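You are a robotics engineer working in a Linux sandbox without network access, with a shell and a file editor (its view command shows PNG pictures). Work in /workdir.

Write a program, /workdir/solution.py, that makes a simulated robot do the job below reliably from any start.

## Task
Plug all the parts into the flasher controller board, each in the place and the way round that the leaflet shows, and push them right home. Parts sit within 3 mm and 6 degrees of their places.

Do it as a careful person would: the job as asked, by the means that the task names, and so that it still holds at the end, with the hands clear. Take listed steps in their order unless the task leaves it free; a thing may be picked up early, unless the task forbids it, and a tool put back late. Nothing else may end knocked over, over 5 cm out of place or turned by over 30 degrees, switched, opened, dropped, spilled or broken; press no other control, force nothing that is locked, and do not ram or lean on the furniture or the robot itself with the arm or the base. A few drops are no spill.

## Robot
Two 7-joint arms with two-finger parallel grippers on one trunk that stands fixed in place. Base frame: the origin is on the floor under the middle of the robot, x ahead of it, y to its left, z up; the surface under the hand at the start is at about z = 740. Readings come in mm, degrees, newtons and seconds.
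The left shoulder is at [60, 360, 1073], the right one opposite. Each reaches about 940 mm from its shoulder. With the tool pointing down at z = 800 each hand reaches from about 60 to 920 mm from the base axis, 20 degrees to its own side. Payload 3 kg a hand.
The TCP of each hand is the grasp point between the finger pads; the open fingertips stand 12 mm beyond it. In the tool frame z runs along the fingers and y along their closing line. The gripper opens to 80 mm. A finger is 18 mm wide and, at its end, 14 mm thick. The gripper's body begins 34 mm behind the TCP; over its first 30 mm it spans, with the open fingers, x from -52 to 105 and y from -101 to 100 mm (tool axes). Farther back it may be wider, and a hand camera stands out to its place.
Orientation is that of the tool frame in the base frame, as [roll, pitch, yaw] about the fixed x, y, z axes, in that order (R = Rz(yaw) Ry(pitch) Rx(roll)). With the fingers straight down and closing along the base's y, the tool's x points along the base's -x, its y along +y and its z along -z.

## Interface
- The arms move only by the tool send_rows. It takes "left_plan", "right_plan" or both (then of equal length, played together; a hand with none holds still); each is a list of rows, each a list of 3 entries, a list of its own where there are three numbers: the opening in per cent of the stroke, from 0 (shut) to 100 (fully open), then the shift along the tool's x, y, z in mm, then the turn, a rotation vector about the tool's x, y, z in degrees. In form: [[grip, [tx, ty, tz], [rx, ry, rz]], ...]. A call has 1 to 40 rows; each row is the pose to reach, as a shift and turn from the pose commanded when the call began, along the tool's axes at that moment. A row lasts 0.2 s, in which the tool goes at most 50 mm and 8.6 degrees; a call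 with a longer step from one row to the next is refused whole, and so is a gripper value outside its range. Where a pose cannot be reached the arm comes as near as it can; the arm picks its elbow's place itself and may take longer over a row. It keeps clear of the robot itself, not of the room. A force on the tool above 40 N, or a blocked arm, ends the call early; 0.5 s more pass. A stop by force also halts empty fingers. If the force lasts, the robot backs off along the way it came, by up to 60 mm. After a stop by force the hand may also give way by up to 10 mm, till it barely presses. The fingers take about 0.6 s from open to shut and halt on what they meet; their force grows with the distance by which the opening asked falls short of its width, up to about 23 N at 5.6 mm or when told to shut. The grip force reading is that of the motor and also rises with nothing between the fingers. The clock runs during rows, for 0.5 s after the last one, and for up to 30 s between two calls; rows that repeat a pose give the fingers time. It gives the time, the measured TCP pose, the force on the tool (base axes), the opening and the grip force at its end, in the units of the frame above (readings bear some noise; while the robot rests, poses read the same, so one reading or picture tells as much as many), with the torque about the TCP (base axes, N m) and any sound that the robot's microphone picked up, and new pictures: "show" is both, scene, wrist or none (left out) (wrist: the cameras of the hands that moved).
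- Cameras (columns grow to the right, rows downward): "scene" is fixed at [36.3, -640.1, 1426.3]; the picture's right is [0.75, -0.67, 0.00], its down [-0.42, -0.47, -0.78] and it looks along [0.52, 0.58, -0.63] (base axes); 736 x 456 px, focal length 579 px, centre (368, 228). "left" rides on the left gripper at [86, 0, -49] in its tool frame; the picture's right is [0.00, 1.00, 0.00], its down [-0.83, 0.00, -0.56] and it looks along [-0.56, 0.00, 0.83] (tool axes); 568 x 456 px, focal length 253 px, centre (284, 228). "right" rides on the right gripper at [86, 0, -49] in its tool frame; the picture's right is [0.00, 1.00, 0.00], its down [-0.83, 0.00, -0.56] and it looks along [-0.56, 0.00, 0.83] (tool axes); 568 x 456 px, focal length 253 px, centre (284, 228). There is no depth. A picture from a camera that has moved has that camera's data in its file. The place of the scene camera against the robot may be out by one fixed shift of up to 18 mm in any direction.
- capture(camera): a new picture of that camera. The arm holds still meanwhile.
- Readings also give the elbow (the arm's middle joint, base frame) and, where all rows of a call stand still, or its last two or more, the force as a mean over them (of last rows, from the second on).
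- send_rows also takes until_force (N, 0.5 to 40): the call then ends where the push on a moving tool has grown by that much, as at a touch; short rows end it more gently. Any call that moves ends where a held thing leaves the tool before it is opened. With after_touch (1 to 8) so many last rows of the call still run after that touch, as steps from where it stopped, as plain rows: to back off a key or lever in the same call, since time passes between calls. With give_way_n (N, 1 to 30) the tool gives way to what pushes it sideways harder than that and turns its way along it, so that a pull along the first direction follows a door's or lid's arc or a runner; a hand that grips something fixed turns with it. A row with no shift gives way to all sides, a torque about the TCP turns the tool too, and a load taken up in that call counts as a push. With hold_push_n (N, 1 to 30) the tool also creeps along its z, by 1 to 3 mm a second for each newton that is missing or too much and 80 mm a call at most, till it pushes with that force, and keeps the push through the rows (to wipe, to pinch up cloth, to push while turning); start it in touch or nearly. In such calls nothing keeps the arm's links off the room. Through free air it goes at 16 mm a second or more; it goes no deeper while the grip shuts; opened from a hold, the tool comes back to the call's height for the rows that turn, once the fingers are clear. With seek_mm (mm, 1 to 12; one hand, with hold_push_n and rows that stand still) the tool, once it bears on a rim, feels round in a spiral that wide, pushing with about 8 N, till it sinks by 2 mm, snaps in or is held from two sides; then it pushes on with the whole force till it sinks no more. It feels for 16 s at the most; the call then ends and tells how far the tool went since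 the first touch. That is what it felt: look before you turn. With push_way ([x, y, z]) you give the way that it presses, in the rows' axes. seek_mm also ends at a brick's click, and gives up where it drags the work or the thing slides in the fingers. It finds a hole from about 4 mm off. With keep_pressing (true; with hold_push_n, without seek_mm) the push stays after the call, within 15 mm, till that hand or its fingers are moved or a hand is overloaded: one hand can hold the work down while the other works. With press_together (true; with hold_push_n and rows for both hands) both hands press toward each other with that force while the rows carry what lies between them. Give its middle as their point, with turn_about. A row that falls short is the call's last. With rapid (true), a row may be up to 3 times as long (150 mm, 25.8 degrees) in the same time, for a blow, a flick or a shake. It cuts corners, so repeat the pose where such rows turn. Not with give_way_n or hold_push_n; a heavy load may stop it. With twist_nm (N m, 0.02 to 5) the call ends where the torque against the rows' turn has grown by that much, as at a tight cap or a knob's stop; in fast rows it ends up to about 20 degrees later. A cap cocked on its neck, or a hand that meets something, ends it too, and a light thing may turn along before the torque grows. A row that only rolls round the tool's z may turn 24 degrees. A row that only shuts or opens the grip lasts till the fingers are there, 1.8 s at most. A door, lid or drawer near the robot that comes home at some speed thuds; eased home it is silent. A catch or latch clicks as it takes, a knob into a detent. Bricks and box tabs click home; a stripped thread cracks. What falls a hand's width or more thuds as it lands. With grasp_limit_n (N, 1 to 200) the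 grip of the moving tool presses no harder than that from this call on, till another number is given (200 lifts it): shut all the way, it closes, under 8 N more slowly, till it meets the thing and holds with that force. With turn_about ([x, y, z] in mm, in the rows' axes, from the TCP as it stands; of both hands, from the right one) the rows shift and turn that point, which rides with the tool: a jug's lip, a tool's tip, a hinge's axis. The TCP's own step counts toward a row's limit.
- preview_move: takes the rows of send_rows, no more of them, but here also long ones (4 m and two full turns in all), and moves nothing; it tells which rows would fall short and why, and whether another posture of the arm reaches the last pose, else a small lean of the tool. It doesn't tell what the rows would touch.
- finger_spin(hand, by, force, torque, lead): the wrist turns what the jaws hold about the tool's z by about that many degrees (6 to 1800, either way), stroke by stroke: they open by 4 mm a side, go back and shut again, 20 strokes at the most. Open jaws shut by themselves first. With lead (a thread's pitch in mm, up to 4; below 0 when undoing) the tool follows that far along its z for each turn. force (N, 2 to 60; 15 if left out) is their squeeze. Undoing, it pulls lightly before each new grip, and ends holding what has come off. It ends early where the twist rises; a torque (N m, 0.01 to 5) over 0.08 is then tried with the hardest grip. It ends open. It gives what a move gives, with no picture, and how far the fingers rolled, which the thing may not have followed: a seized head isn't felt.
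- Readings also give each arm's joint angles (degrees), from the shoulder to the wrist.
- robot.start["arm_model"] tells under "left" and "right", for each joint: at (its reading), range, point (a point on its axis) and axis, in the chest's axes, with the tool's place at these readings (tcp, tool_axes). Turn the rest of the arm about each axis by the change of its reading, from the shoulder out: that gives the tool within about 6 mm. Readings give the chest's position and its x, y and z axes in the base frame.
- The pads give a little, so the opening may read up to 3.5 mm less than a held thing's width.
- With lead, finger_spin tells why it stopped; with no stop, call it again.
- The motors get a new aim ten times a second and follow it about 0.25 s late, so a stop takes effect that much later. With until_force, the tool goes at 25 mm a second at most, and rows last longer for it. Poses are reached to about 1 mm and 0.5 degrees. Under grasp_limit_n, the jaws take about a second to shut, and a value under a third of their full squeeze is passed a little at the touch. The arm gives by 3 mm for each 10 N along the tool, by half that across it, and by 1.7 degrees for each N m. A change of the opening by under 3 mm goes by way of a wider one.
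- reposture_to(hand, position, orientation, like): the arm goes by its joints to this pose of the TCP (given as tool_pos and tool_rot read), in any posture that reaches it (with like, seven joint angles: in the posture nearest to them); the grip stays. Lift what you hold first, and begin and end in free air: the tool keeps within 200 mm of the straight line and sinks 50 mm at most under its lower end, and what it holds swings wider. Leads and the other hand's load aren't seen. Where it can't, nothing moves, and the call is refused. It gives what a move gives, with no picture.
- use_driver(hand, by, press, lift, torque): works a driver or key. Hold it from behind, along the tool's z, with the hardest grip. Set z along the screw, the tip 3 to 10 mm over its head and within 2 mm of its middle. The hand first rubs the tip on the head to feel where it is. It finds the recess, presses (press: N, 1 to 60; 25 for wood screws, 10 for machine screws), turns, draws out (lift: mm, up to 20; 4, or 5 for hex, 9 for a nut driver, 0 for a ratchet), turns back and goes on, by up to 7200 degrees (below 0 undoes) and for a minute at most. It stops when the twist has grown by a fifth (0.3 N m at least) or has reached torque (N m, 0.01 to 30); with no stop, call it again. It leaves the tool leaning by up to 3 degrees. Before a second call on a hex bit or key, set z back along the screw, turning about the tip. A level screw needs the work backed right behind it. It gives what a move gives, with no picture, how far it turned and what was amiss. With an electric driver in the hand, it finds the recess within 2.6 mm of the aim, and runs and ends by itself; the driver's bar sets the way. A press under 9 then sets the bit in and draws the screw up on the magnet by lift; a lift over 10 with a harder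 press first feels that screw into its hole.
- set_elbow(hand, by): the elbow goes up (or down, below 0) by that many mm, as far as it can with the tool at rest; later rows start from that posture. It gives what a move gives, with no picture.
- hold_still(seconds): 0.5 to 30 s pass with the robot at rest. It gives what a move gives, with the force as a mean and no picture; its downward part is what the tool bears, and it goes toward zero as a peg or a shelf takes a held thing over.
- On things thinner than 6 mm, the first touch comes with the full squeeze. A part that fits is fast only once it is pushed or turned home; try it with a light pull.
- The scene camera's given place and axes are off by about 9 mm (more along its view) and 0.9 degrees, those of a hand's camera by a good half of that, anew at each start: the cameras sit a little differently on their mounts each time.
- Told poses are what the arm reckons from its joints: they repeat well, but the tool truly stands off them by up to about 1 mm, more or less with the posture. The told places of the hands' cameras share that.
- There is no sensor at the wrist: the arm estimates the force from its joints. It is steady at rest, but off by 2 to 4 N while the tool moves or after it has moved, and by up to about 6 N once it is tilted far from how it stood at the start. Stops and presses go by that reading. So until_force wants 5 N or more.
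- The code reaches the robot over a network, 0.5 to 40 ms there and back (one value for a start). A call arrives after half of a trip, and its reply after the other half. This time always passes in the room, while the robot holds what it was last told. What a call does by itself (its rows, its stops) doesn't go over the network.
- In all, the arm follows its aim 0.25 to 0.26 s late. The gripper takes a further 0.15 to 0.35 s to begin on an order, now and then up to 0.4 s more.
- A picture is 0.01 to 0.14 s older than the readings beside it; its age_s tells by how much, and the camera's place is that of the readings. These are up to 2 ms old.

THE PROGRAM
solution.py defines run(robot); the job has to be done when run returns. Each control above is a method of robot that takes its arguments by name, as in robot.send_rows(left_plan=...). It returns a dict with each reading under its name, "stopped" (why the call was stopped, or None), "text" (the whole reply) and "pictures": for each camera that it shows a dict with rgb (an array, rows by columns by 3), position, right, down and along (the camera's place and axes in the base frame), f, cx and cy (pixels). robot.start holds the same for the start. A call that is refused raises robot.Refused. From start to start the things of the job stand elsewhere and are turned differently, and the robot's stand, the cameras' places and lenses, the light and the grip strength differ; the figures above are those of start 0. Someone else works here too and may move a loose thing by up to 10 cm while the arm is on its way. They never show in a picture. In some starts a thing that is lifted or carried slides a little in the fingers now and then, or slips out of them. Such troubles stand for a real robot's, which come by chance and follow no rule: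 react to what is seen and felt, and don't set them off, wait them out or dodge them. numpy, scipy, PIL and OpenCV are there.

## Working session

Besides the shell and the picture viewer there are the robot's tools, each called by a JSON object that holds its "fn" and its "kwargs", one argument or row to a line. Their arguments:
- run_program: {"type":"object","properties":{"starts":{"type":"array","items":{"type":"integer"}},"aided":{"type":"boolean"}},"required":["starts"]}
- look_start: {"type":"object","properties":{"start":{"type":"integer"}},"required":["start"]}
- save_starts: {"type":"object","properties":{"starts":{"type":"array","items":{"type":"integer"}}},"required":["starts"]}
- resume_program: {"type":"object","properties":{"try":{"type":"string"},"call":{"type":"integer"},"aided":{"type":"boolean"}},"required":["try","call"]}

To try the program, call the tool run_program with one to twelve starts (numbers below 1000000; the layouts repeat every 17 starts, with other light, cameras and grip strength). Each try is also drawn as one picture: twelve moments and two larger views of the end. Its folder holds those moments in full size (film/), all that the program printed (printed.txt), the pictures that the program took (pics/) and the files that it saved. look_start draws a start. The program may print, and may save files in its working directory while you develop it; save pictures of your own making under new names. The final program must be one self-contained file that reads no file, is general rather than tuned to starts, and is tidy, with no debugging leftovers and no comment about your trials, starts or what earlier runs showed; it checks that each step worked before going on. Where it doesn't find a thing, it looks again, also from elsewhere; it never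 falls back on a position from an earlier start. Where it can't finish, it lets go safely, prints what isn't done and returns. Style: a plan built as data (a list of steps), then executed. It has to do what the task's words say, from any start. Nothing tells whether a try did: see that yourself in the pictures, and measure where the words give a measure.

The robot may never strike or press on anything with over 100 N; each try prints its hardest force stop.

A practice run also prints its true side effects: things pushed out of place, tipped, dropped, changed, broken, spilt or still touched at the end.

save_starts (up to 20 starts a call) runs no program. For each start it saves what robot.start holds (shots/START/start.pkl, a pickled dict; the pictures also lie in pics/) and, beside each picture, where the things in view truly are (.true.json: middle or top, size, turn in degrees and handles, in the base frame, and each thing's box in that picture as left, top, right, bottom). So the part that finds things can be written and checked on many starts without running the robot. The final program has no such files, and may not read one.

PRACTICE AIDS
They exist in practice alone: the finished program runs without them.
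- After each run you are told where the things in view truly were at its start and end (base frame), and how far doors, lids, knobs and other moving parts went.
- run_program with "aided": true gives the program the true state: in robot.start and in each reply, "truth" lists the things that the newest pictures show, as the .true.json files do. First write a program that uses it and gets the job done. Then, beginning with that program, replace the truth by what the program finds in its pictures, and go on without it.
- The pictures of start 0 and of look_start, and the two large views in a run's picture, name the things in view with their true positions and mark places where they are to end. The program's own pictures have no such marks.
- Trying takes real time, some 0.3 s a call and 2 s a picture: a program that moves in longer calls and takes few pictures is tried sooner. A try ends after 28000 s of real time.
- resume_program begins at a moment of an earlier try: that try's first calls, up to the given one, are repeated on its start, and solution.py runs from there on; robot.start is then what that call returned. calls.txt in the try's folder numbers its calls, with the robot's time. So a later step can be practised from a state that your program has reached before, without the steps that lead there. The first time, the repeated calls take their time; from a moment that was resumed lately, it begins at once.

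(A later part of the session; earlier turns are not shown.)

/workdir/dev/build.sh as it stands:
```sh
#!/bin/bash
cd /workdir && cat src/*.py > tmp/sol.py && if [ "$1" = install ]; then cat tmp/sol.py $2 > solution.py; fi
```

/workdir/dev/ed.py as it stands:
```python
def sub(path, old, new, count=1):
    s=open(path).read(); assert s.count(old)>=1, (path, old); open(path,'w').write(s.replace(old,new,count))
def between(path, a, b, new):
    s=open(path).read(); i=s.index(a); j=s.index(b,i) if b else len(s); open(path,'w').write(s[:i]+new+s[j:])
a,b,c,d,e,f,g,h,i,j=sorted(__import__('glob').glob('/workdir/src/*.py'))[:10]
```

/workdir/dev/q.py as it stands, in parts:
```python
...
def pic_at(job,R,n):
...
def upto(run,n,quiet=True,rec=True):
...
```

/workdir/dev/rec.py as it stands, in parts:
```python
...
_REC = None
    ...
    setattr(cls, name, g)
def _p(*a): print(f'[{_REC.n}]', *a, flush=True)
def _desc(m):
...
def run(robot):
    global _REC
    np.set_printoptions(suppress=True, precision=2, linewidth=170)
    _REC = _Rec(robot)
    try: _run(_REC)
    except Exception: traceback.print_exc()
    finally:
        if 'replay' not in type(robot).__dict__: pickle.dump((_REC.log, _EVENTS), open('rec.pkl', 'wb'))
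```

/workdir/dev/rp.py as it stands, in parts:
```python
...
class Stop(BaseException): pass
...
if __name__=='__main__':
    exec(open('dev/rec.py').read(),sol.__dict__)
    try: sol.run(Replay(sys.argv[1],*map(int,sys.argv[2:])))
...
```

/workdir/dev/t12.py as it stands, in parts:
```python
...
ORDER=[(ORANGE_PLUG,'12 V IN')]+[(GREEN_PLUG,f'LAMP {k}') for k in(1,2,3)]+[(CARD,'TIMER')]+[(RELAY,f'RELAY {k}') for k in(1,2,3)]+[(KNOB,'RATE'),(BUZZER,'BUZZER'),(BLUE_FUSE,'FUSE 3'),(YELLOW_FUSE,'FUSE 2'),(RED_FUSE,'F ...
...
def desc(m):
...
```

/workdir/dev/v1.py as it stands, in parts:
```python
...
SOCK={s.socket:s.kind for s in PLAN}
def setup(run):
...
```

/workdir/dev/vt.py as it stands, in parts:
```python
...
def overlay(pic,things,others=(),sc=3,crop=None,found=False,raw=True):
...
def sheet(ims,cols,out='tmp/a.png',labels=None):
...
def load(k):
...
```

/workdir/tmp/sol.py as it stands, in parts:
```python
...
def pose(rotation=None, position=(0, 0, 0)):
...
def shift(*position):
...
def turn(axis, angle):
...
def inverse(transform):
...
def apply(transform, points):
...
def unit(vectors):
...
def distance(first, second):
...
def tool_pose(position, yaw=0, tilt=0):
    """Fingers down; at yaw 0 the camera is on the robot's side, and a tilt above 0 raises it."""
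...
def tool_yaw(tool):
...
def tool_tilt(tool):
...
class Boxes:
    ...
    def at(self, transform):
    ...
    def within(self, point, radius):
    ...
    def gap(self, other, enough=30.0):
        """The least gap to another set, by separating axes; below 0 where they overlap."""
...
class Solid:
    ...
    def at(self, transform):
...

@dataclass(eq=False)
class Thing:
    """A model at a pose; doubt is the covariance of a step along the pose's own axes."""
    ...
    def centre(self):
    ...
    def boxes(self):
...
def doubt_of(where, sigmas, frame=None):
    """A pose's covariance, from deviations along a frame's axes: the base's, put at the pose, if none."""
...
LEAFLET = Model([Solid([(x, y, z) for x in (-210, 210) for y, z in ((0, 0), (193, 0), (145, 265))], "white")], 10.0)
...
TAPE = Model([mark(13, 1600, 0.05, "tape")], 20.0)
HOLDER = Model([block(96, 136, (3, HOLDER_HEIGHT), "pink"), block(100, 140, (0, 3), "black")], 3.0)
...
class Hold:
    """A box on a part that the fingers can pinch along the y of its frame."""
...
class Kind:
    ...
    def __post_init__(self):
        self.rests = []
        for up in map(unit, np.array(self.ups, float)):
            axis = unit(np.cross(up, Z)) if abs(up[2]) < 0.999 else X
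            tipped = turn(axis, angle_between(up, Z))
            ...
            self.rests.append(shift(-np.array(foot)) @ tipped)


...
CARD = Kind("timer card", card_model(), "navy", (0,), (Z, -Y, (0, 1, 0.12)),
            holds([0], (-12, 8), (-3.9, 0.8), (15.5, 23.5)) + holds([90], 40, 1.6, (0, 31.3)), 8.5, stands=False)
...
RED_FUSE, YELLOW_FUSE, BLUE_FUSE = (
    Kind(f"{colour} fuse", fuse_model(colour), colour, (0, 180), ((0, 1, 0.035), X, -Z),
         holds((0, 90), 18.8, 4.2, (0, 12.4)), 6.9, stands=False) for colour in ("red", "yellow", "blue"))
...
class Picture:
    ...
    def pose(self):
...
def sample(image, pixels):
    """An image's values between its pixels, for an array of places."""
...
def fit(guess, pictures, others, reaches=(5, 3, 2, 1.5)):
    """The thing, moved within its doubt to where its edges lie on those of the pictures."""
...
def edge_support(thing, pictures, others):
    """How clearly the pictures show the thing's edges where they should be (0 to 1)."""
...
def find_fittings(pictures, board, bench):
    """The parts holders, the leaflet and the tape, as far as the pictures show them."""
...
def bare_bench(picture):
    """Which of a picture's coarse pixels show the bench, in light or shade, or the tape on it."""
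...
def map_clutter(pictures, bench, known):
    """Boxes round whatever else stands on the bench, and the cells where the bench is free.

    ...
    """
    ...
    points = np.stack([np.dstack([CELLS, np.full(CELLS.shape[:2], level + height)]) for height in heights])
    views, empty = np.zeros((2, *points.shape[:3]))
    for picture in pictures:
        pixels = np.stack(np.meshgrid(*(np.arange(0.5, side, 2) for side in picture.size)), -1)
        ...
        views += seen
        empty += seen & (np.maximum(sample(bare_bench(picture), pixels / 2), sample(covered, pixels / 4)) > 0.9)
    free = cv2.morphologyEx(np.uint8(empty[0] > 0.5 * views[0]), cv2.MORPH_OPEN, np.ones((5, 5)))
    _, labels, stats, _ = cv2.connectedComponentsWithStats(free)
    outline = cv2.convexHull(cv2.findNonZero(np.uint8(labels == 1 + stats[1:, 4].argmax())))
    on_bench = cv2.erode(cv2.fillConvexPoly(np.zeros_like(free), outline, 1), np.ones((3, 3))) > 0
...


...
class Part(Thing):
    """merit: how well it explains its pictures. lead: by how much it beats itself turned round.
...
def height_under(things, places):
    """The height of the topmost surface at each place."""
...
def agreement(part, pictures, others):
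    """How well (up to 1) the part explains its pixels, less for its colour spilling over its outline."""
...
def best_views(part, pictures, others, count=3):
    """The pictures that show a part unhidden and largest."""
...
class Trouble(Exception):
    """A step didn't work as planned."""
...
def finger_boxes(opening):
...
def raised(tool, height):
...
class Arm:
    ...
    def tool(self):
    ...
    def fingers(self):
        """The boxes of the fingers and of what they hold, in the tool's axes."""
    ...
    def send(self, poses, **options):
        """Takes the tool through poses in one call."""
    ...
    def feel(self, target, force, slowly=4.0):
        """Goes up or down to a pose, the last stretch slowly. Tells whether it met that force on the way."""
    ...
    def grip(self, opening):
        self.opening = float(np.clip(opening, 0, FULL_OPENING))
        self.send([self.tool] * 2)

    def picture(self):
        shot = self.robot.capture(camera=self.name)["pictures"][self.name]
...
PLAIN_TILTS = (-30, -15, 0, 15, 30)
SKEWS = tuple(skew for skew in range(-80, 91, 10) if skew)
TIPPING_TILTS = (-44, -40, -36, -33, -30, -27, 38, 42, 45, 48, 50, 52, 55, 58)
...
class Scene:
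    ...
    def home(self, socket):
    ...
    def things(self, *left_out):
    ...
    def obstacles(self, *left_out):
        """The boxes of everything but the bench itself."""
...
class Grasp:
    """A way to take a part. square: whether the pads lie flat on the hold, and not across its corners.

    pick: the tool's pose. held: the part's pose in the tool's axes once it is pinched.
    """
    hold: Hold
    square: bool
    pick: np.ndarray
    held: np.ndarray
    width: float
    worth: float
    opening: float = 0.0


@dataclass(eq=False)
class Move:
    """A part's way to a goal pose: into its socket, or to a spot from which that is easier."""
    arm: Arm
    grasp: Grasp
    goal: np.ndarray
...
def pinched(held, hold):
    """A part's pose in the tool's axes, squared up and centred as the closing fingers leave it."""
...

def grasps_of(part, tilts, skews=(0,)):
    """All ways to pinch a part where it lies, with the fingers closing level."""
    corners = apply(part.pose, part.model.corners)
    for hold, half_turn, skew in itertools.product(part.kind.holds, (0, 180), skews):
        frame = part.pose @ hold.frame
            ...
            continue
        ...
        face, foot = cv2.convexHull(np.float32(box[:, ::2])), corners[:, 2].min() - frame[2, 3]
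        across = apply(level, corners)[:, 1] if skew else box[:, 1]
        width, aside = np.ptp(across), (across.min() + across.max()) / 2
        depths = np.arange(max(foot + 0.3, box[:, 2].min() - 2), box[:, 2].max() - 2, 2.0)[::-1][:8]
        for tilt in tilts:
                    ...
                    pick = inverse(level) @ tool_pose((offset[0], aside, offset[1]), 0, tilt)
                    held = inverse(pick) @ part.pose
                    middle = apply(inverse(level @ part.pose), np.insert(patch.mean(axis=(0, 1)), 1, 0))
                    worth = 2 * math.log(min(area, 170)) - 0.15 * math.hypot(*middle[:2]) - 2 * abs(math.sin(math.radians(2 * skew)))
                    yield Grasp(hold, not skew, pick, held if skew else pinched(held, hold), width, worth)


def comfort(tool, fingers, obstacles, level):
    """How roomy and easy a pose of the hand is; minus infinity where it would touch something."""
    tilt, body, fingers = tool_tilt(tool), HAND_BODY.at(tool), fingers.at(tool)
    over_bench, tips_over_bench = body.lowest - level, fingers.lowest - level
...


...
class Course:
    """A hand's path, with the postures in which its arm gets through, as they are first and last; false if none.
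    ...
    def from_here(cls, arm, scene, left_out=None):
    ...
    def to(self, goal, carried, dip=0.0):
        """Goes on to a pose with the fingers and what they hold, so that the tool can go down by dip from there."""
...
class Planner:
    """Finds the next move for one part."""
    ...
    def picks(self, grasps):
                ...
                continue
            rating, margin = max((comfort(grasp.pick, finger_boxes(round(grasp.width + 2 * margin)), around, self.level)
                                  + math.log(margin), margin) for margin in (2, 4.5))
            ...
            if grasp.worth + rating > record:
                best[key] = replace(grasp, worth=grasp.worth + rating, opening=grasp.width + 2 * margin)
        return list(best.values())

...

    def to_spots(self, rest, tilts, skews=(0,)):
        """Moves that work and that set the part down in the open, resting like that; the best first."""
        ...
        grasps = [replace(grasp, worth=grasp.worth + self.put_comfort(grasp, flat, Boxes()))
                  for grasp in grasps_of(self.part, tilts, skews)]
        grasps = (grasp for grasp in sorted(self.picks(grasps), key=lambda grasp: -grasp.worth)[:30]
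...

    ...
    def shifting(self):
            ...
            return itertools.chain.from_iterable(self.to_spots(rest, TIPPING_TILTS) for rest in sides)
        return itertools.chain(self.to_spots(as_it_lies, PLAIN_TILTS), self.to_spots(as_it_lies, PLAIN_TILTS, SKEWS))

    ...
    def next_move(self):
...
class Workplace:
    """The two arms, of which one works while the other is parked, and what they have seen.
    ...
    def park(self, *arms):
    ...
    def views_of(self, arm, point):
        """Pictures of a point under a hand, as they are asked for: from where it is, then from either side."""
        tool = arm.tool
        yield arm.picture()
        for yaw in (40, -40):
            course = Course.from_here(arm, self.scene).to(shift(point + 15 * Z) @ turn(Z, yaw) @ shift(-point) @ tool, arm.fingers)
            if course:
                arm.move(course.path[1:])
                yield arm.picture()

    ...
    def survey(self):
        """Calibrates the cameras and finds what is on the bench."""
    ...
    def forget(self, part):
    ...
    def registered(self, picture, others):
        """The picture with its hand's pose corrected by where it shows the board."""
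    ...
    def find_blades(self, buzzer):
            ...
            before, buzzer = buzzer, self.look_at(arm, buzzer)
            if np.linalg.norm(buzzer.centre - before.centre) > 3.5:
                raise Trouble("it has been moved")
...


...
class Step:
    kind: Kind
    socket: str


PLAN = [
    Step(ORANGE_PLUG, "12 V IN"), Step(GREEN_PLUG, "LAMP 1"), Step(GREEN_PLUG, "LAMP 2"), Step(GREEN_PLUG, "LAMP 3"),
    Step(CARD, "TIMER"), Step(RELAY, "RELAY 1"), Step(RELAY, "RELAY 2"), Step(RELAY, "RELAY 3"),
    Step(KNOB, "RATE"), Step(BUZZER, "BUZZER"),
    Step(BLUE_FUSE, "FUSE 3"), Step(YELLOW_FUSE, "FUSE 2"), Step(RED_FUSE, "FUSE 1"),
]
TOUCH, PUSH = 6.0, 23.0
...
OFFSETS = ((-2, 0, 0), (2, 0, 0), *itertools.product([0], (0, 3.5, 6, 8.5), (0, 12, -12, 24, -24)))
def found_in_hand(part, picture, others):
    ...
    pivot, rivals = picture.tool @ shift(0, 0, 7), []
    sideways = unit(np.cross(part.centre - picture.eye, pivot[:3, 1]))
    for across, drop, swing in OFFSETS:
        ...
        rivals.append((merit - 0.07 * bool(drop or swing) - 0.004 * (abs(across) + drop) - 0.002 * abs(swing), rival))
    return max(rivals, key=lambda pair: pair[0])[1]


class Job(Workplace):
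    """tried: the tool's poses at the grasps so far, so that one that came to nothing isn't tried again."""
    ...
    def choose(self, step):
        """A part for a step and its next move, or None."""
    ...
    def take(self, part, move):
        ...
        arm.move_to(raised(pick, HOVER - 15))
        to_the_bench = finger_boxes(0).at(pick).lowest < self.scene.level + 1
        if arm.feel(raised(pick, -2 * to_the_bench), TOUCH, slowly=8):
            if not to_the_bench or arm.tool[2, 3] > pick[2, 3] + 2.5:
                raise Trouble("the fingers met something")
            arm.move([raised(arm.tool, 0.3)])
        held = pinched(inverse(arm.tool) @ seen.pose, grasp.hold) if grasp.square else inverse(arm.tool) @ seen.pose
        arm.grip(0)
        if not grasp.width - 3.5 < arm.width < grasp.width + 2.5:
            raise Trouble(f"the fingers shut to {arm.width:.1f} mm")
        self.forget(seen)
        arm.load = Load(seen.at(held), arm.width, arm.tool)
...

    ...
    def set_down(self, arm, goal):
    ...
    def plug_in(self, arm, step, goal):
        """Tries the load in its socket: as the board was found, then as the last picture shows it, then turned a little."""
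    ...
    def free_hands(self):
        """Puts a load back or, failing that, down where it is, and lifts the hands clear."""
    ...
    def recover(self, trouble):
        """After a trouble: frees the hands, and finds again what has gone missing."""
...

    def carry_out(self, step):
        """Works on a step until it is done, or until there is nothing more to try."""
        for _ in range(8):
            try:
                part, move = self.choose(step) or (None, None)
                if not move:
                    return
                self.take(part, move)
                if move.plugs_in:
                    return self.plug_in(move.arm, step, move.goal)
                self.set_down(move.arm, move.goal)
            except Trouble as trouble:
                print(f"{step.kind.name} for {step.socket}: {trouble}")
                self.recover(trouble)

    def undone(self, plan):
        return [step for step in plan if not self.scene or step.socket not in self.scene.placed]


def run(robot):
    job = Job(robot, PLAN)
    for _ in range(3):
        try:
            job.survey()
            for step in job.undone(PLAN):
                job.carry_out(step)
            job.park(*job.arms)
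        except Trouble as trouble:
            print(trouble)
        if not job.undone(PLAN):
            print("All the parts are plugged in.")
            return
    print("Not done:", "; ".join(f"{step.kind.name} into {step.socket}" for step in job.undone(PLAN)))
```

```bash
cd /workdir; python3 dev/calls.py 013_start15 264 282 10 90 | grep -v "^2[67][0-9] l 6.*g30" | sed "s/('relay'[^)]*),* *//g" | cut -c1-220; python3 dev/calls.py 013_start8 179 185 10 70 | cut -c1-220;  python3 dev/pv.py 013_start13 3 234,170,334,290 346 352 354 356; cp tmp/pv.png tmp/pv1.png; cat dev/t12.py
```

```text
264 capture left [('yellow fuse', [546.0, 68.0, 834.0], 91.0, 23), ('blue fuse', [543.0, 26.0, 779.0], 90.0, 1)]
265 l 500.1 7 g0  [532.9, 66.7, 829.4] [180. -36.   0.] F [0.4, 1.6, 1.0] w 18.2  
266 l 504.0 18 g0 {'until': 8.0} [532.5, 66.9, 796.5] [-180.  -36.    0.] F [0.2, 1.4, 1.6] w 18.2  stopped in
267 l 507.4 14 g0 {'until': 23.0} [532.5, 67.3, 790.6] [180. -37.   1.] F [-1.6, 3.0, 22.5] w 18.2 snap 
268 l 509.4 2 g30  [532.4, 67.3, 790.9] [180. -37.   1.] F [-0.2, -1.0, 0.5] w 24.1  
269 l 510.7 4 g30  [533.3, 67.2, 832.1] [180. -36.   1.] F [-0.2, -0.5, 1.9] w 24.1  
270 l 511.6 2 g30  [532.0, 67.8, 840.6] [180. -37.   1.] F [-0.3, -0.5, 2.1] w 24.1  
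271 capture left [('yellow fuse', [543.0, 68.0, 779.0], 90.0, 0), ('blue fuse', [543.0, 26.0, 779.0], 90.0, 1)]
272 l 513.9 7 g30  [535.3, 59.9, 855.9] [180. -37.  41.] F [-1.5, -0.9, 0.7] w 24.1  
273 capture left [('yellow fuse', [543.0, 68.0, 779.0], 90.0, 0), ('blue fuse', [543.0, 26.0, 779.0], 90.0, 1)]
274 l 518.4 17 g30  [534.0, 75.3, 856.0] [180. -37. -40.] F [0.7, 1.0, 1.3] w 24.1  
275 capture left [('yellow fuse', [543.0, 68.0, 779.0], 90.0, 0)]
276 l 520.7 2 g0  [534.1, 75.2, 856.0] [180. -37. -40.] F [0.4, -0.1, 1.3] w 0.0  
277 l 525.7 22 g0  [542.1, 69.0, 854.7] [180.  -5. 124.] F [-0.3, -1.1, 0.5] w 0.0  
278 l 527.3 5 g0  [542.5, 67.7, 854.8] [-180.   -0.  150.] F [0.3, -0.4, 1.2] w 0.0  
279 l 533.5 28 g0 {'until': 23.0} [544.8, 68.1, 800.5] [-180.   -0.  150.] F [-0.5, 0.7, 3.8] w 0.0  stopped in
280 l 534.9 4 g0  [541.8, 66.7, 854.8] [180.   0. 150.] F [0.9, -0.4, 1.2] w 0.0  
281 capture left [('yellow fuse', [543.0, 68.0, 779.0], 90.0, 0), ('blue fuse', [543.0, 26.0, 779.0], 90.0, 1)]
282 l 537.2 7 g0  [543.2, 65.6, 869.9] [-180.    0. -170.] F [0.0, 1.2, -1.4] w 0.0  
179 l 347.8 16 g0  [534.5, 126.2, 857.2] [-180.   -0.  180.] F [0.3, 1.0, 0.1] w 22.2  
180 capture left [('relay', [533.0, 126.0, 838.0], -91.0, 1)]
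181 l 349.7 2 g0  [535.4, 126.4, 840.9] [-180.   -0. -180.] F [-0.3, 0.3, -0.1] w 22.2  
182 l 354.1 22 g0 {'until': 8.0} [536.6, 126.4, 810.2] [-180.   -1. -180.] F [-1.3, 0.0, 0.0] w 22.2  stopped in
183 l 357.5 15 g0 {'until': 23.0} [536.6, 126.6, 804.9] [-180.   -1. -180.] F [-0.6, 0.1, 1.0] w 22.2 snap stopped in
184 l 358.8 2 g35  [535.6, 126.3, 804.5] [-180.   -1. -180.] F [-1.3, -0.7, -0.7] w 28.2  
185 l 360.1 4 g35  [535.8, 126.8, 854.1] [-180.   -1. -180.] F [0.4, -0.1, -2.0] w 28.2  
from vt import *
ORDER=[(ORANGE_PLUG,'12 V IN')]+[(GREEN_PLUG,f'LAMP {k}') for k in(1,2,3)]+[(CARD,'TIMER')]+[(RELAY,f'RELAY {k}') for k in(1,2,3)]+[(KNOB,'RATE'),(BUZZER,'BUZZER'),(BLUE_FUSE,'FUSE 3'),(YELLOW_FUSE,'FUSE 2'),(RED_FUSE,'FUSE 1')]
class R: pass
def setup(k):
    P,bench,board,T=load(k)
    F,parts=pickle.load(open(f'tmp/found{k}.pkl','rb')); fit_=[Thing(HOLDER if h else LEAFLET,w) for h,l,w in F if h or l]; loose=[Part(KIND[n].model,w,None,KIND[n]) for n,w,*_ in parts]
    B,free=map_clutter(P,bench,[board]+fit_+loose); sc=Scene(board,{},fit_,loose,B,free)
    r=R(); r.start=start(k); rd=dict(r.start); arms=[Arm(r,h,rd) for h in('left','right')]
    return sc,arms
def desc(m):
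    put=m.goal@inverse(m.grasp.held)
    return f"{m.arm.name[0]}{'>' if m.plugs_in else '~'}({tool_yaw(m.grasp.pick):.0f},{tool_tilt(m.grasp.pick):.0f}|{tool_yaw(put):.0f},{tool_tilt(put):.0f} w{m.grasp.width:.0f}+{m.grasp.opening-m.grasp.width:.0f} {m.grasp.worth:.0f})"
def job(k):
    sc,arms=setup(k); txt=f'{k}:'; t0=time.time()
    for kind,socket in ORDER:
        c=[p for p in sc.loose if p.kind is kind]
        if not c: txt+=f' {kind.name} unseen;'; continue
        part=min(c,key=lambda p:distance(p.pose,sc.home(socket))); line=''; t1=time.time(); odd=part.pose[2,2]<.9 and 'fuse' not in kind.name
        for n in range(3):
            part.blades_seen=part.upright; m=Planner(sc,arms,part,socket,[]).next_move()
            if not m: line+=' NONE'; odd=True; break
            line+=' '+desc(m)
            if m.plugs_in: break
            odd|=n>0 or 'fuse' not in kind.name; sc.loose.remove(part); part=part.at(m.goal); sc.loose.append(part)
        sc.loose.remove(part); sc.placed[socket]=kind
        if odd or len(sys.argv)==2 or m.grasp.opening-m.grasp.width<5: txt+=f'\n   {kind.name}{part.centre.round() if "NONE" in line else ""}{line} {time.time()-t1:.0f}s'
    return txt+f'\n   total {time.time()-t0:.0f}s'
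if __name__=='__main__':
    from multiprocessing import Pool
    with Pool(2) as pool:
        for txt in pool.imap(job,[int(a) for a in sys.argv[1:]] or range(17)): print(txt,flush=True)
```

```bash
cd /workdir; cp tmp/pv1.png tmp/x1.png; python3 dev/pv.py 013_start15 3 234,130,334,250 271 273 275 281; python3 -c "
import cv2,numpy as np
a=cv2.imread('tmp/x1.png');b=cv2.imread('tmp/pv.png');cv2.imwrite('tmp/a.png',np.vstack([a,b]))"
```

```text
(no output)
```

View /workdir/tmp/a.png

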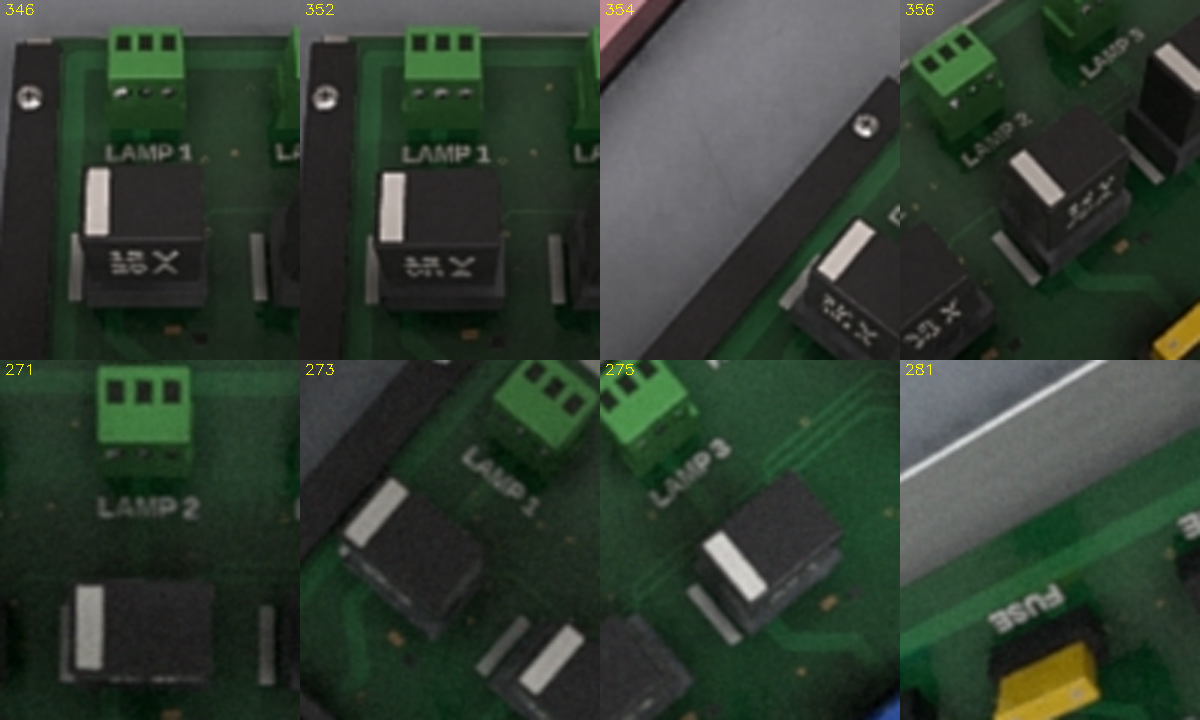

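```bash
cd /workdir; cat > dev/s3.py <<'E'
from v1 import *
ims=[];labs=[]
for run,socket,ns in (('013_start13','FUSE 1',(346,352,356,364)),('013_start15','FUSE 2',(252,271,275,281))):
    job,R=setup(run); sc=job.scene; kind=SOCK[socket]
    sc.placed={s.socket:s.kind for s in PLAN[:[s.socket for s in PLAN].index(socket)]}
    for n in ns:
        p=pic_at(job,R,n); home=Part(kind.model,sc.home(socket),kind=kind)
        if n in(346,252):
            d=[e for e in R.events if e[1]=='carried' and e[0]==n][0][2]; home=home.at(p.tool@d['before'])
        else: p=job.registered(p,[home])
        ims.append(overlay(p,[home],sc.things(),sc=3,crop=50)); labs.append(n)
        print(n,round(agreement(home,[p],sc.things()),2),round(edge_support(home,[p],sc.things()),2))
sheet(ims,4,labels=labs)
E
cd dev; timeout 500 python3 s3.py
```

```text
346 0.58 0.25
352 0.54 0.41
356 0.65 0.37
364 0.8 0.37
252 0.56 0.27
271 0.67 0.39
275 0.71 0.44
281 0.79 0.35
```

View /workdir/tmp/a.png

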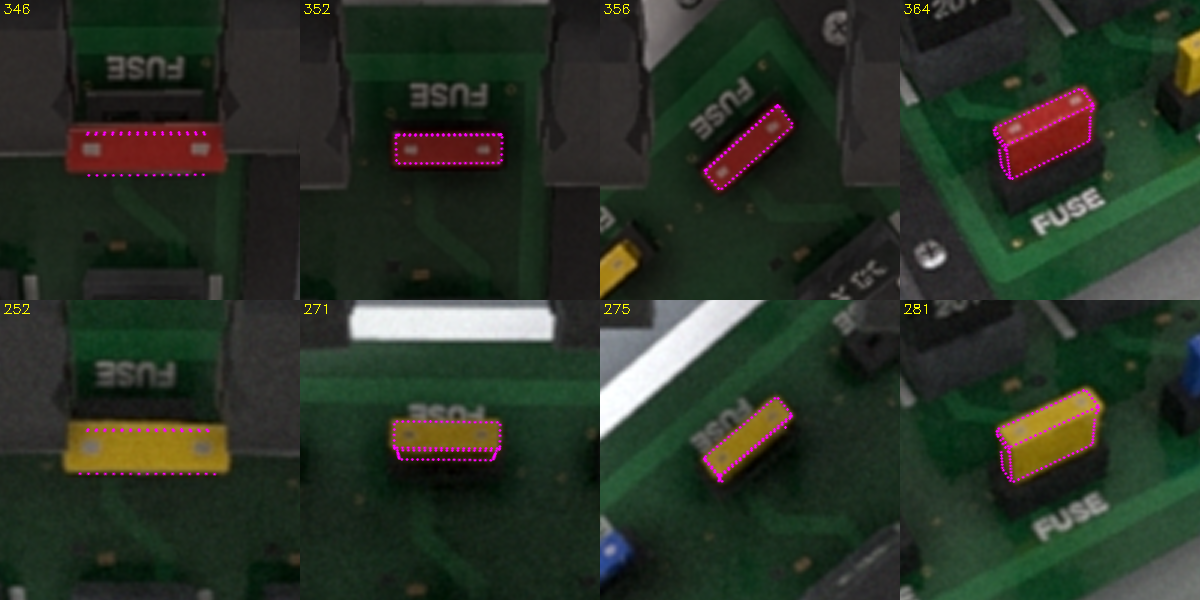

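```bash
cd /workdir; cp -r src tmp/src_v3; cat > dev/n4.py <<'E'
from q import *
run='013_start10'
of=sol.Workplace.take_stock; K={}
def spy(s,p): of(s,p); K['p']=p; raise Stop()
sol.Workplace.take_stock=spy; job,R=upto(run,80); sc=job.scene
part=[p for p in sc.loose if p.kind is YELLOW_FUSE][0]; print(part.centre,part.pose[:3,:3],part.merit)
c=sc.clutter.within(part.centre,120); print(np.c_[c.centres,c.halves])
ims=[overlay(p,[part],sc.things(part),sc=1,crop=110) for p in best_views(part,K['p'],sc.things(part),4)]
sheet(ims,4)
pickle.dump((sc.clutter.centres,sc.clutter.halves,part.pose),open('tmp/n4.pkl','wb'))
E
cd dev; timeout 550 python3 n4.py
```

```text
[ 398.23 -292.6   742.2 ] [[ 0.97 -0.01  0.22]
 [ 0.23  0.03 -0.97]
 [-0.    1.    0.04]] 0.695465917966078
[[ 394.   -414.    850.05    8.      8.    110.  ]
 [ 394.   -398.    850.05    8.      8.    110.  ]
 [ 394.   -382.    850.05    8.      8.    110.  ]
 [ 394.   -366.    850.05    8.      8.    110.  ]
 [ 394.   -350.    850.05    8.      8.    110.  ]
 [ 394.   -334.    850.05    8.      8.    110.  ]
 [ 394.   -318.    850.05    8.      8.    110.  ]
 [ 394.   -270.    850.05    8.      8.    110.  ]
 [ 394.   -254.    850.05    8.      8.    110.  ]
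 [ 394.   -238.    850.05    8.      8.    110.  ]
 [ 394.   -222.    850.05    8.      8.    110.  ]
 [ 394.   -206.    850.05    8.      8.    110.  ]
 [ 394.   -190.    850.05    8.      8.    110.  ]
 [ 394.   -174.    850.05    8.      8.    110.  ]]
```

```bash
cd /workdir; cat > dev/c1.py <<'E'
from v1 import *
def survey_pics(run):
    job,R=setup(run); ns=[n for n,e in enumerate(R.log) if e[0]=='capture'][:14]
    return job,R,[pic_at(job,R,n) for n in ns],ns
def draw(sc,B,free):
    im=np.full(free.shape+(3,),60,np.uint8); im[free]=(150,150,150)
    for c,h in zip(B.centres,B.halves):
        col=int((c[0]-150)//8); row=int((c[1]+850)//8); v=min(h[2]*2/220,1); im[row:row+2,col:col+2]=(0,int(255*(1-v)),255)
    for t in [sc.board]+sc.fittings:
        if t.model is TAPE: continue
        pts=(apply(t.pose,t.model.corners)[:,:2]-(150,-850))/8; cv2.polylines(im,[cv2.convexHull(np.int32(pts))],True,(255,100,0),1)
    return cv2.resize(np.ascontiguousarray(im.transpose(1,0,2)[::-1,::-1]),None,fx=2,fy=2,interpolation=0)
def one(run):
    job,R,P,ns=survey_pics(run); sc=job.scene
    f=f'tmp/fit_{run}.pkl'
    if not os.path.exists(f): pickle.dump([([HOLDER,LEAFLET,TAPE].index(t.model),t.pose) for t in find_fittings(P,sc.board,sc.bench)],open(f,'wb'))
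    sc.fittings=[Thing([HOLDER,LEAFLET,TAPE][k],w) for k,w in pickle.load(open(f,'rb'))]
    B,free=map_clutter(P,sc.bench,[t for t in sc.things(sc.bench) if t.model is not TAPE])
    return draw(sc,B,free)
if __name__=='__main__':
    from multiprocessing import Pool
    runs=sys.argv[1:]
    with Pool(2) as pool: ims=pool.map(one,runs)
    sheet(ims,3,labels=runs)
E
cd dev; time timeout 570 python3 c1.py 013_start{5,6,7,8,9,10,11,12,13,14,15,16}
```

```text
real	0m47.454s
user	1m32.216s
sys	0m1.234s
```

View /workdir/tmp/a.png

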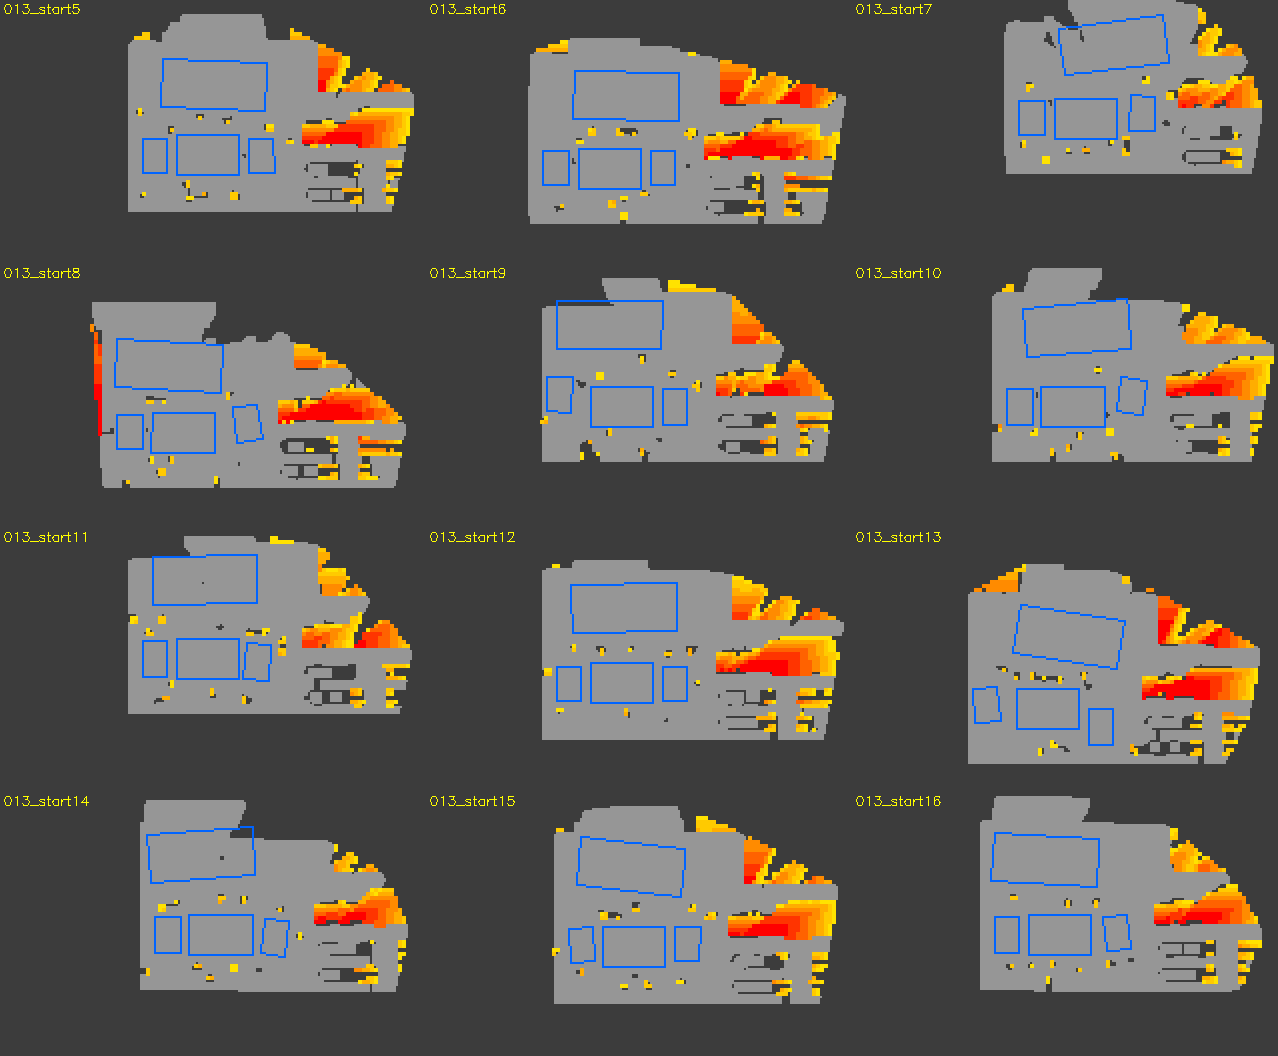

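```bash
cd /workdir/dev; cat > /tmp/e1.py <<'E'
from ed import *
# 1. bench outline from the bare bench only
sub(e,'''    views, empty = np.zeros((2, *points.shape[:3]))
''','''    views, bare, empty = np.zeros((3, *points.shape[:3]))
''')
between(e,'''        empty += seen & (np.maximum''','''    outline = cv2.convexHull''','''        through = seen & (sample(bare_bench(picture), pixels / 2) > 0.9)
        bare += through
        empty += through | (seen & (sample(covered, pixels / 4) > 0.9))
    free, sure = (cv2.morphologyEx(np.uint8(count[0] > 0.5 * views[0]), cv2.MORPH_OPEN, np.ones((5, 5))) for count in (empty, bare))
    _, labels, stats, _ = cv2.connectedComponentsWithStats(free)
''')
sub(e,'''np.uint8(labels == 1 + stats[1:, 4].argmax())))''','''sure * (labels == 1 + stats[1:, 4].argmax())))''')

# 2. grasps: every grasp squares the part up
sub(c,'''        self.rests = []
''','''        self.lengthwise = Hold(shift(self.model.centre) @ turn(X, 90), np.ptp(self.model.corners, axis=0)[[0, 2, 1]])
        self.rests = []
''')
sub(h,'''SKEWS = tuple(skew for skew in range(-80, 91, 10) if skew)''','''SKEWS = (-30, -20, -10, 10, 20, 30)''')
between(h,'''    """A way to take a part. square''','''@dataclass(eq=False)
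class Move''','''    """A way to take a part.

    pick: the tool's pose. held: the part's pose in the tool's axes once it is pinched.
    span: the room that the part takes between the open fingers.
    """
    hold: Hold
    pick: np.ndarray
    held: np.ndarray
    span: float
    worth: float
    opening: float = 0.0

    @property
    def width(self):
        return self.hold.size[1]


''')
sub(h,'''def grasps_of(part, tilts, skews=(0,)):
    """All ways to pinch a part where it lies, with the fingers closing level."""''','''def grasps_of(part, tilts, skews=(0,), holds=None):
    """All ways to pinch a part where it lies, with the fingers closing level; askew, they turn it as they shut."""''')
sub(h,'itertools.product(part.kind.holds, (0, 180), skews)','itertools.product(holds or part.kind.holds, (0, 180), skews)')
sub(h,'''        across = apply(level, corners)[:, 1] if skew else box[:, 1]
        width, aside = np.ptp(across), (across.min() + across.max()) / 2
''','''        across = apply(level, corners)[:, 1]
        span, aside, slant = np.ptp(across), (across.min() + across.max()) / 2, abs(skew) / 15 + 3 * abs(frame[2, 1])
''')
between(h,'''                    held = inverse(pick) @ part.pose
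''','''

def comfort''','''                    middle = apply(inverse(level @ part.pose), np.insert(patch.mean(axis=(0, 1)), 1, 0))
                    worth = 2 * math.log(min(area, 170)) - 0.15 * math.hypot(*middle[:2]) - slant
                    yield Grasp(hold, pick, pinched(inverse(pick) @ part.pose, hold), span, worth)
''')
sub(h,'finger_boxes(round(grasp.width + 2 * margin))','finger_boxes(round(grasp.span + 2 * margin))')
sub(h,'opening=grasp.width + 2 * margin','opening=grasp.span + 2 * margin')
sub(h,'def to_spots(self, rest, tilts, skews=(0,)):','def to_spots(self, rest, *ways):')
sub(h,'for grasp in grasps_of(self.part, tilts, skews)]','for grasp in grasps_of(self.part, *ways)]')
sub(h,'''        return itertools.chain(self.to_spots(as_it_lies, PLAIN_TILTS), self.to_spots(as_it_lies, PLAIN_TILTS, SKEWS))''',
'''        ways = [((0,), None), (SKEWS, None), ((0, *SKEWS), [self.part.kind.lengthwise])]
        return itertools.chain.from_iterable(self.to_spots(as_it_lies, PLAIN_TILTS, *way) for way in ways)''')
between(j,'''        to_the_bench = finger''','''        self.forget(seen)''','''        to_the_bench = finger_boxes(0).at(pick).lowest < self.scene.level + 1
        if arm.feel(raised(pick, -4 * to_the_bench), TOUCH, slowly=10):
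            if not to_the_bench or arm.tool[2, 3] > pick[2, 3] + 2.5:
                raise Trouble("the fingers met something")
            arm.move([raised(arm.tool, 1.0 if abs(tool_tilt(pick)) < 10 else 0.3)] * 2)
        held = pinched(inverse(arm.tool) @ seen.pose, grasp.hold)
        arm.grip(0)
        if abs(arm.width - grasp.width) > 3.5:
            raise Trouble(f"the fingers shut to {arm.width:.1f} mm")
''')
# a grip that was halted is sent again
sub(g,'''        self.send([self.tool] * 2)

    def picture''','''        if self.send([self.tool] * 2):
            self.send([self.tool] * 2)

    def picture''')

# 3. in-hand fit
between(j,'''    sideways = unit(''','''    return max(rivals''','''    sight = unit(part.centre - picture.eye)
    sideways, shows_height = unit(np.cross(sight, pivot[:3, 1])), sight[2] > -0.93
    for across, drop, swing in OFFSETS if shows_height else OFFSETS[:3]:
        where = shift(across * sideways - drop * Z) @ pivot @ turn(Y, swing) @ inverse(pivot) @ part.pose
        sigmas = (0.5, 0.05, 0.5, 0.7, 4 if drop or swing else 1.5, 0.7)
        rival = fit(part.at(where, doubt_of(where, sigmas, pivot)), [picture], others, (3, 2, 1.5))
        merit = 0.5 * agreement(rival, [picture], others) + 0.75 * edge_support(rival, [picture], others)
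        rivals.append((merit - 0.07 * bool(drop or swing) - 0.004 * (abs(across) + drop) - 0.002 * abs(swing), rival))
''')

# 4. further views at a slant
between(i,'''        tool = arm.tool
        yield arm.picture()''','''            if course:
                arm.move(course.path[1:])
                yield''','''        yaw, tilt = tool_yaw(arm.tool), np.clip(tool_tilt(arm.tool), -30, 10)
        yield arm.picture()
        for swing in (40, -40):
            course = Course.from_here(arm, self.scene).to(tool_pose(point + 70 * Z, yaw + swing, tilt), arm.fingers)
''')
sub(i,'''if np.linalg.norm(buzzer.centre - before.centre) > 3.5:''','''if np.linalg.norm(buzzer.centre - before.centre) > 5:''')

# 5. order of the steps
between(j,'''    def carry_out(self, step):''',None,'''    def carry_out(self, step):
        """Works on a step until it is done; raises Trouble when there is nothing more to try."""
        for _ in range(8):
            try:
                part, move = self.choose(step) or (None, None)
                if not move:
                    break
                self.take(part, move)
                if move.plugs_in:
                    return self.plug_in(move.arm, step, move.goal)
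                self.set_down(move.arm, move.goal)
            except Trouble as trouble:
                print(f"{step}: {trouble}")
                self.recover(trouble)
        raise Trouble("no way is left to get the part in")

    def work_through(self, plan):
        """Does the steps in order, and gives those it had to leave. The bench is surveyed anew before one is left."""
        left, surveyed = [], False
        for step in plan:
            for _ in range(3):
                try:
                    if not surveyed:
                        self.survey()
                    self.carry_out(step)
                    surveyed = True
                    break
                except Trouble as trouble:
                    print(f"{step}: {trouble}")
                    surveyed = False
            else:
                left.append(step)
                self.needed.remove(step.kind)
                if len(left) > 2:
                    return left + plan[plan.index(step) + 1:]
        return left


def run(robot):
    job = Job(robot, PLAN)
    left = job.work_through(PLAN)
    with contextlib.suppress(Trouble):
        job.free_hands()
        job.park(*job.arms)
    print(f"Not done: {'; '.join(map(str, left))}" if left else "All the parts are plugged in.")
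''')
sub(j,'''    socket: str

''','''    socket: str

    def __str__(self):
        return f"{self.kind.name} into {self.socket}"

''')
E
python3 /tmp/e1.py 2>&1 || (cp /tmp/e1.py e1.py; python3 e1.py); cd ..; python3 - <<'E'
s=open('dev/rec.py').read()
s=s.replace("def _p(*a): print(f'[{_REC.n}]', *a, flush=True)","""_LINES = []
_print = print
def _p(*a):
    _LINES.append(' '.join(map(str, (f'[{_REC.n}]', *a))))
    if 'replay' in type(_REC.r).__dict__: _print(_LINES[-1], flush=True)
def print(*a):
    _p('!!', *a)
    if 'replay' not in type(_REC.r).__dict__: _print(str(a[0])[:90])""")
s=s.replace("except Exception: traceback.print_exc()","except Exception: traceback.print_exc(); _p('!! CRASH', traceback.format_exc())")
s=s.replace("pickle.dump((_REC.log, _EVENTS), open('rec.pkl', 'wb'))","pickle.dump((_REC.log, _EVENTS), open('rec.pkl', 'wb')); open('log.txt', 'w').write('\\n'.join(_LINES) + '\\n')")
open('dev/rec.py','w').write(s)
E
dev/build.sh; cd dev; timeout 500 python3 c1.py 013_start{8,10,13}
```

```text
Traceback (most recent call last):
  File "/tmp/e1.py", line 1, in <module>
    from ed import *
ModuleNotFoundError: No module named 'ed'
```

```bash
cd /workdir; rm -f dev/e1.py; cat > dev/mc.py <<'E'
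# Monte-Carlo: a part is put somewhere at random; does the planner find a way?
from t12 import *
import t12
def case(seed):
    rng=np.random.default_rng(seed); k=seed%17
    if k not in CACHE: CACHE.clear(); CACHE[k]=setup(k)
    sc0,arms=CACHE[k]; sc=copy.copy(sc0); sc.loose=list(sc0.loose); sc.placed={}
    idx=rng.integers(13)
    for kind,socket in ORDER[:idx+1]:
        c=[p for p in sc.loose if p.kind is kind]
        if not c: return None
        part=min(c,key=lambda p:distance(p.pose,sc.home(socket))); sc.loose.remove(part)
        if socket!=ORDER[idx][1]: sc.placed[socket]=kind
    obst=sc.obstacles(); mode=MODE
    for _ in range(3000):
        rest=kind.rests[rng.integers(len(kind.rests))] if rng.random()<.6 else kind.rests[0 if kind is not CARD else 1]
        if kind is CARD and rest is kind.rests[0]: continue
        if 'fuse' in kind.name: rest=kind.rests[0]
        a=rng.random()*2*np.pi
        if mode=='moved': xy=part.centre[:2]+rng.uniform(30,100)*np.array([np.cos(a),np.sin(a)])
        else: u=rng.random(); xy=part.centre[:2]*u+(1-u)*sc.home(socket)[:2,3]+rng.normal(0,20,2)
        z=height_under([t for t in sc.things() if t.model is not TAPE],[np.r_[xy,0]])[0]
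        if z>sc.level+(1 if mode=='moved' else 27): continue
        new=part.at(shift(*xy,z)@turn(Z,rng.uniform(0,360))@rest)
        cell=np.int32((xy-(150,-850))/8)
        if new.at(raised(new.pose,.6)).boxes.gap(obst)>0.3 and sc.free[cell[1],cell[0]]: break
    else: return None
    part=new; sc.loose.append(part); line=f'{seed} L{k} {kind.name} board{apply(inverse(sc.board.pose),part.centre).round()} up{part.pose[2,:3].round(1)} gap{part.at(raised(part.pose,.6)).boxes.gap(obst):.0f}:'; t1=time.time(); ok=False
    for n in range(5):
        part.blades_seen=part.upright; m=Planner(sc,arms,part,socket,[]).next_move()
        if not m: line+=' NONE'; break
        line+=' '+desc(m)+('L' if m.grasp.hold is kind.lengthwise else '')
        if m.plugs_in: ok=True; break
        sc.loose.remove(part); part=part.at(m.goal); sc.loose.append(part)
    return ok,n+1,time.time()-t1,line
CACHE={}
if __name__=='__main__':
    MODE=sys.argv[1]; seeds=sorted(range(int(sys.argv[2]),int(sys.argv[3])),key=lambda s:s%17)
    from multiprocessing import Pool
    with Pool(2) as pool: res=[r for r in pool.map(case,seeds,chunksize=max(1,len(seeds)//17)) if r]
    for r in res:
        if not r[0] or r[1]>3 or ')L' in r[3]: print(r[3][:200],f'{r[2]:.0f}s')
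    print(len(res),'ok',sum(r[0] for r in res),'moves',np.bincount([r[1] for r in res if r[0]]),'time mean/max',np.mean([r[2] for r in res]).round(1),round(max(r[2] for r in res)))
E
sed -i 's/+{m.grasp.opening-m.grasp.width:.0f}/+{m.grasp.opening-m.grasp.span:.0f}/' dev/t12.py dev/rec.py; cd dev; time timeout 570 python3 mc.py moved 0 170
```

```text
17 L0 buzzer board[  86. -170.  -15.] up[ 0.  0. -1.] gap29: NONE 9s
51 L0 timer card board[193. 101. -24.] up[ 0. -1.  0.] gap11: r~(-11,-0|0,-0 w40+9 19)L r~(0,-0|0,-0 w40+9 19)L r~(0,-0|0,-0 w40+9 19)L r~(0,-0|0,-0 w40+9 19)L r~(0,-0|0,-0 w40+9 19)L 6s
120 L1 timer card board[256. 101. -24.] up[ 0. -1.  0.] gap9: r~(42,-0|0,0 w40+9 17)L r~(0,-0|0,-0 w40+9 19)L r~(0,-0|0,-0 w40+9 19)L r~(0,-0|0,-0 w40+9 19)L r~(0,-0|0,-0 w40+9 19)L 6s
36 L2 timer card board[337.  49. -24.] up[ 0. -1.  0.] gap17: l~(-102,-15|-45,-15 w40+9 14)L r~(-45,-0|0,-0 w40+9 19)L r~(0,-0|0,-0 w40+9 19)L r~(0,-0|0,-0 w40+9 19)L r~(0,-0|0,-0 w40+9 19)L 9s
122 L3 yellow fuse board[-19.  94. -24.] up[0. 1. 0.] gap1: NONE 0s
4 L4 buzzer board[123. 167. -15.] up[ 0.  0. -1.] gap30: NONE 8s
74 L6 green plug board[ 213. -137.  -15.] up[ 0.  0. -1.] gap30: NONE 3s
24 L7 timer card board[236. 145. -24.] up[ 0. -1.  0.] gap30: r~(37,-15|-0,-15 w40+9 16)L r~(0,-0|90,-0 w40+9 18)L r~(90,-0|90,-0 w40+9 19)L r~(90,-0|90,-0 w40+9 19)L r~(90,-0|90,-0 w40+9 19)L 6s
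75 L7 knob board[384. 174. -18.] up[0. 0. 1.] gap26: NONE 18s
27 L10 orange plug board[307.  43. -15.] up[ 0.  0. -1.] gap8: NONE 2s
13 L13 yellow fuse board[ 121. -147.  -25.] up[0. 1. 0.] gap28: r~(-242,30|0,30 w19+9 14) r~(-0,15|-45,15 w19+9 16) r~(-45,-0|45,-0 w19+9 18) r>(45,-30|-180,58 w19+9 12) 15s
64 L13 relay board[-76. 169.  -8.] up[ 0.  0. -1.] gap30: NONE 3s
98 L13 timer card board[297.   2. -24.] up[ 0. -1.  0.] gap12: r~(-17,-0|45,-0 w40+9 19)L r~(45,-0|45,-0 w40+9 19)L r~(45,-0|45,-0 w40+9 19)L r~(45,-0|45,-0 w40+9 19)L r~(45,-0|45,-0 w40+9 19)L 9s
66 L15 red fuse board[-67. -96. -24.] up[0. 1. 0.] gap5: l~(-10,-0|-90,-0 w19+9 17)L r>(0,42|0,-46 w19+9 12) 2s
118 L16 relay board[-157.  119.   -8.] up[ 0.  0. -1.] gap30: NONE 3s
152 L16 knob board[109. -95. -18.] up[ 0.  0. -1.] gap2: NONE 11s
155 ok 141 moves [ 0 77 34 29  1] time mean/max 2.4 47
real	3m22.721s
user	6m29.129s
sys	0m1.503s
```

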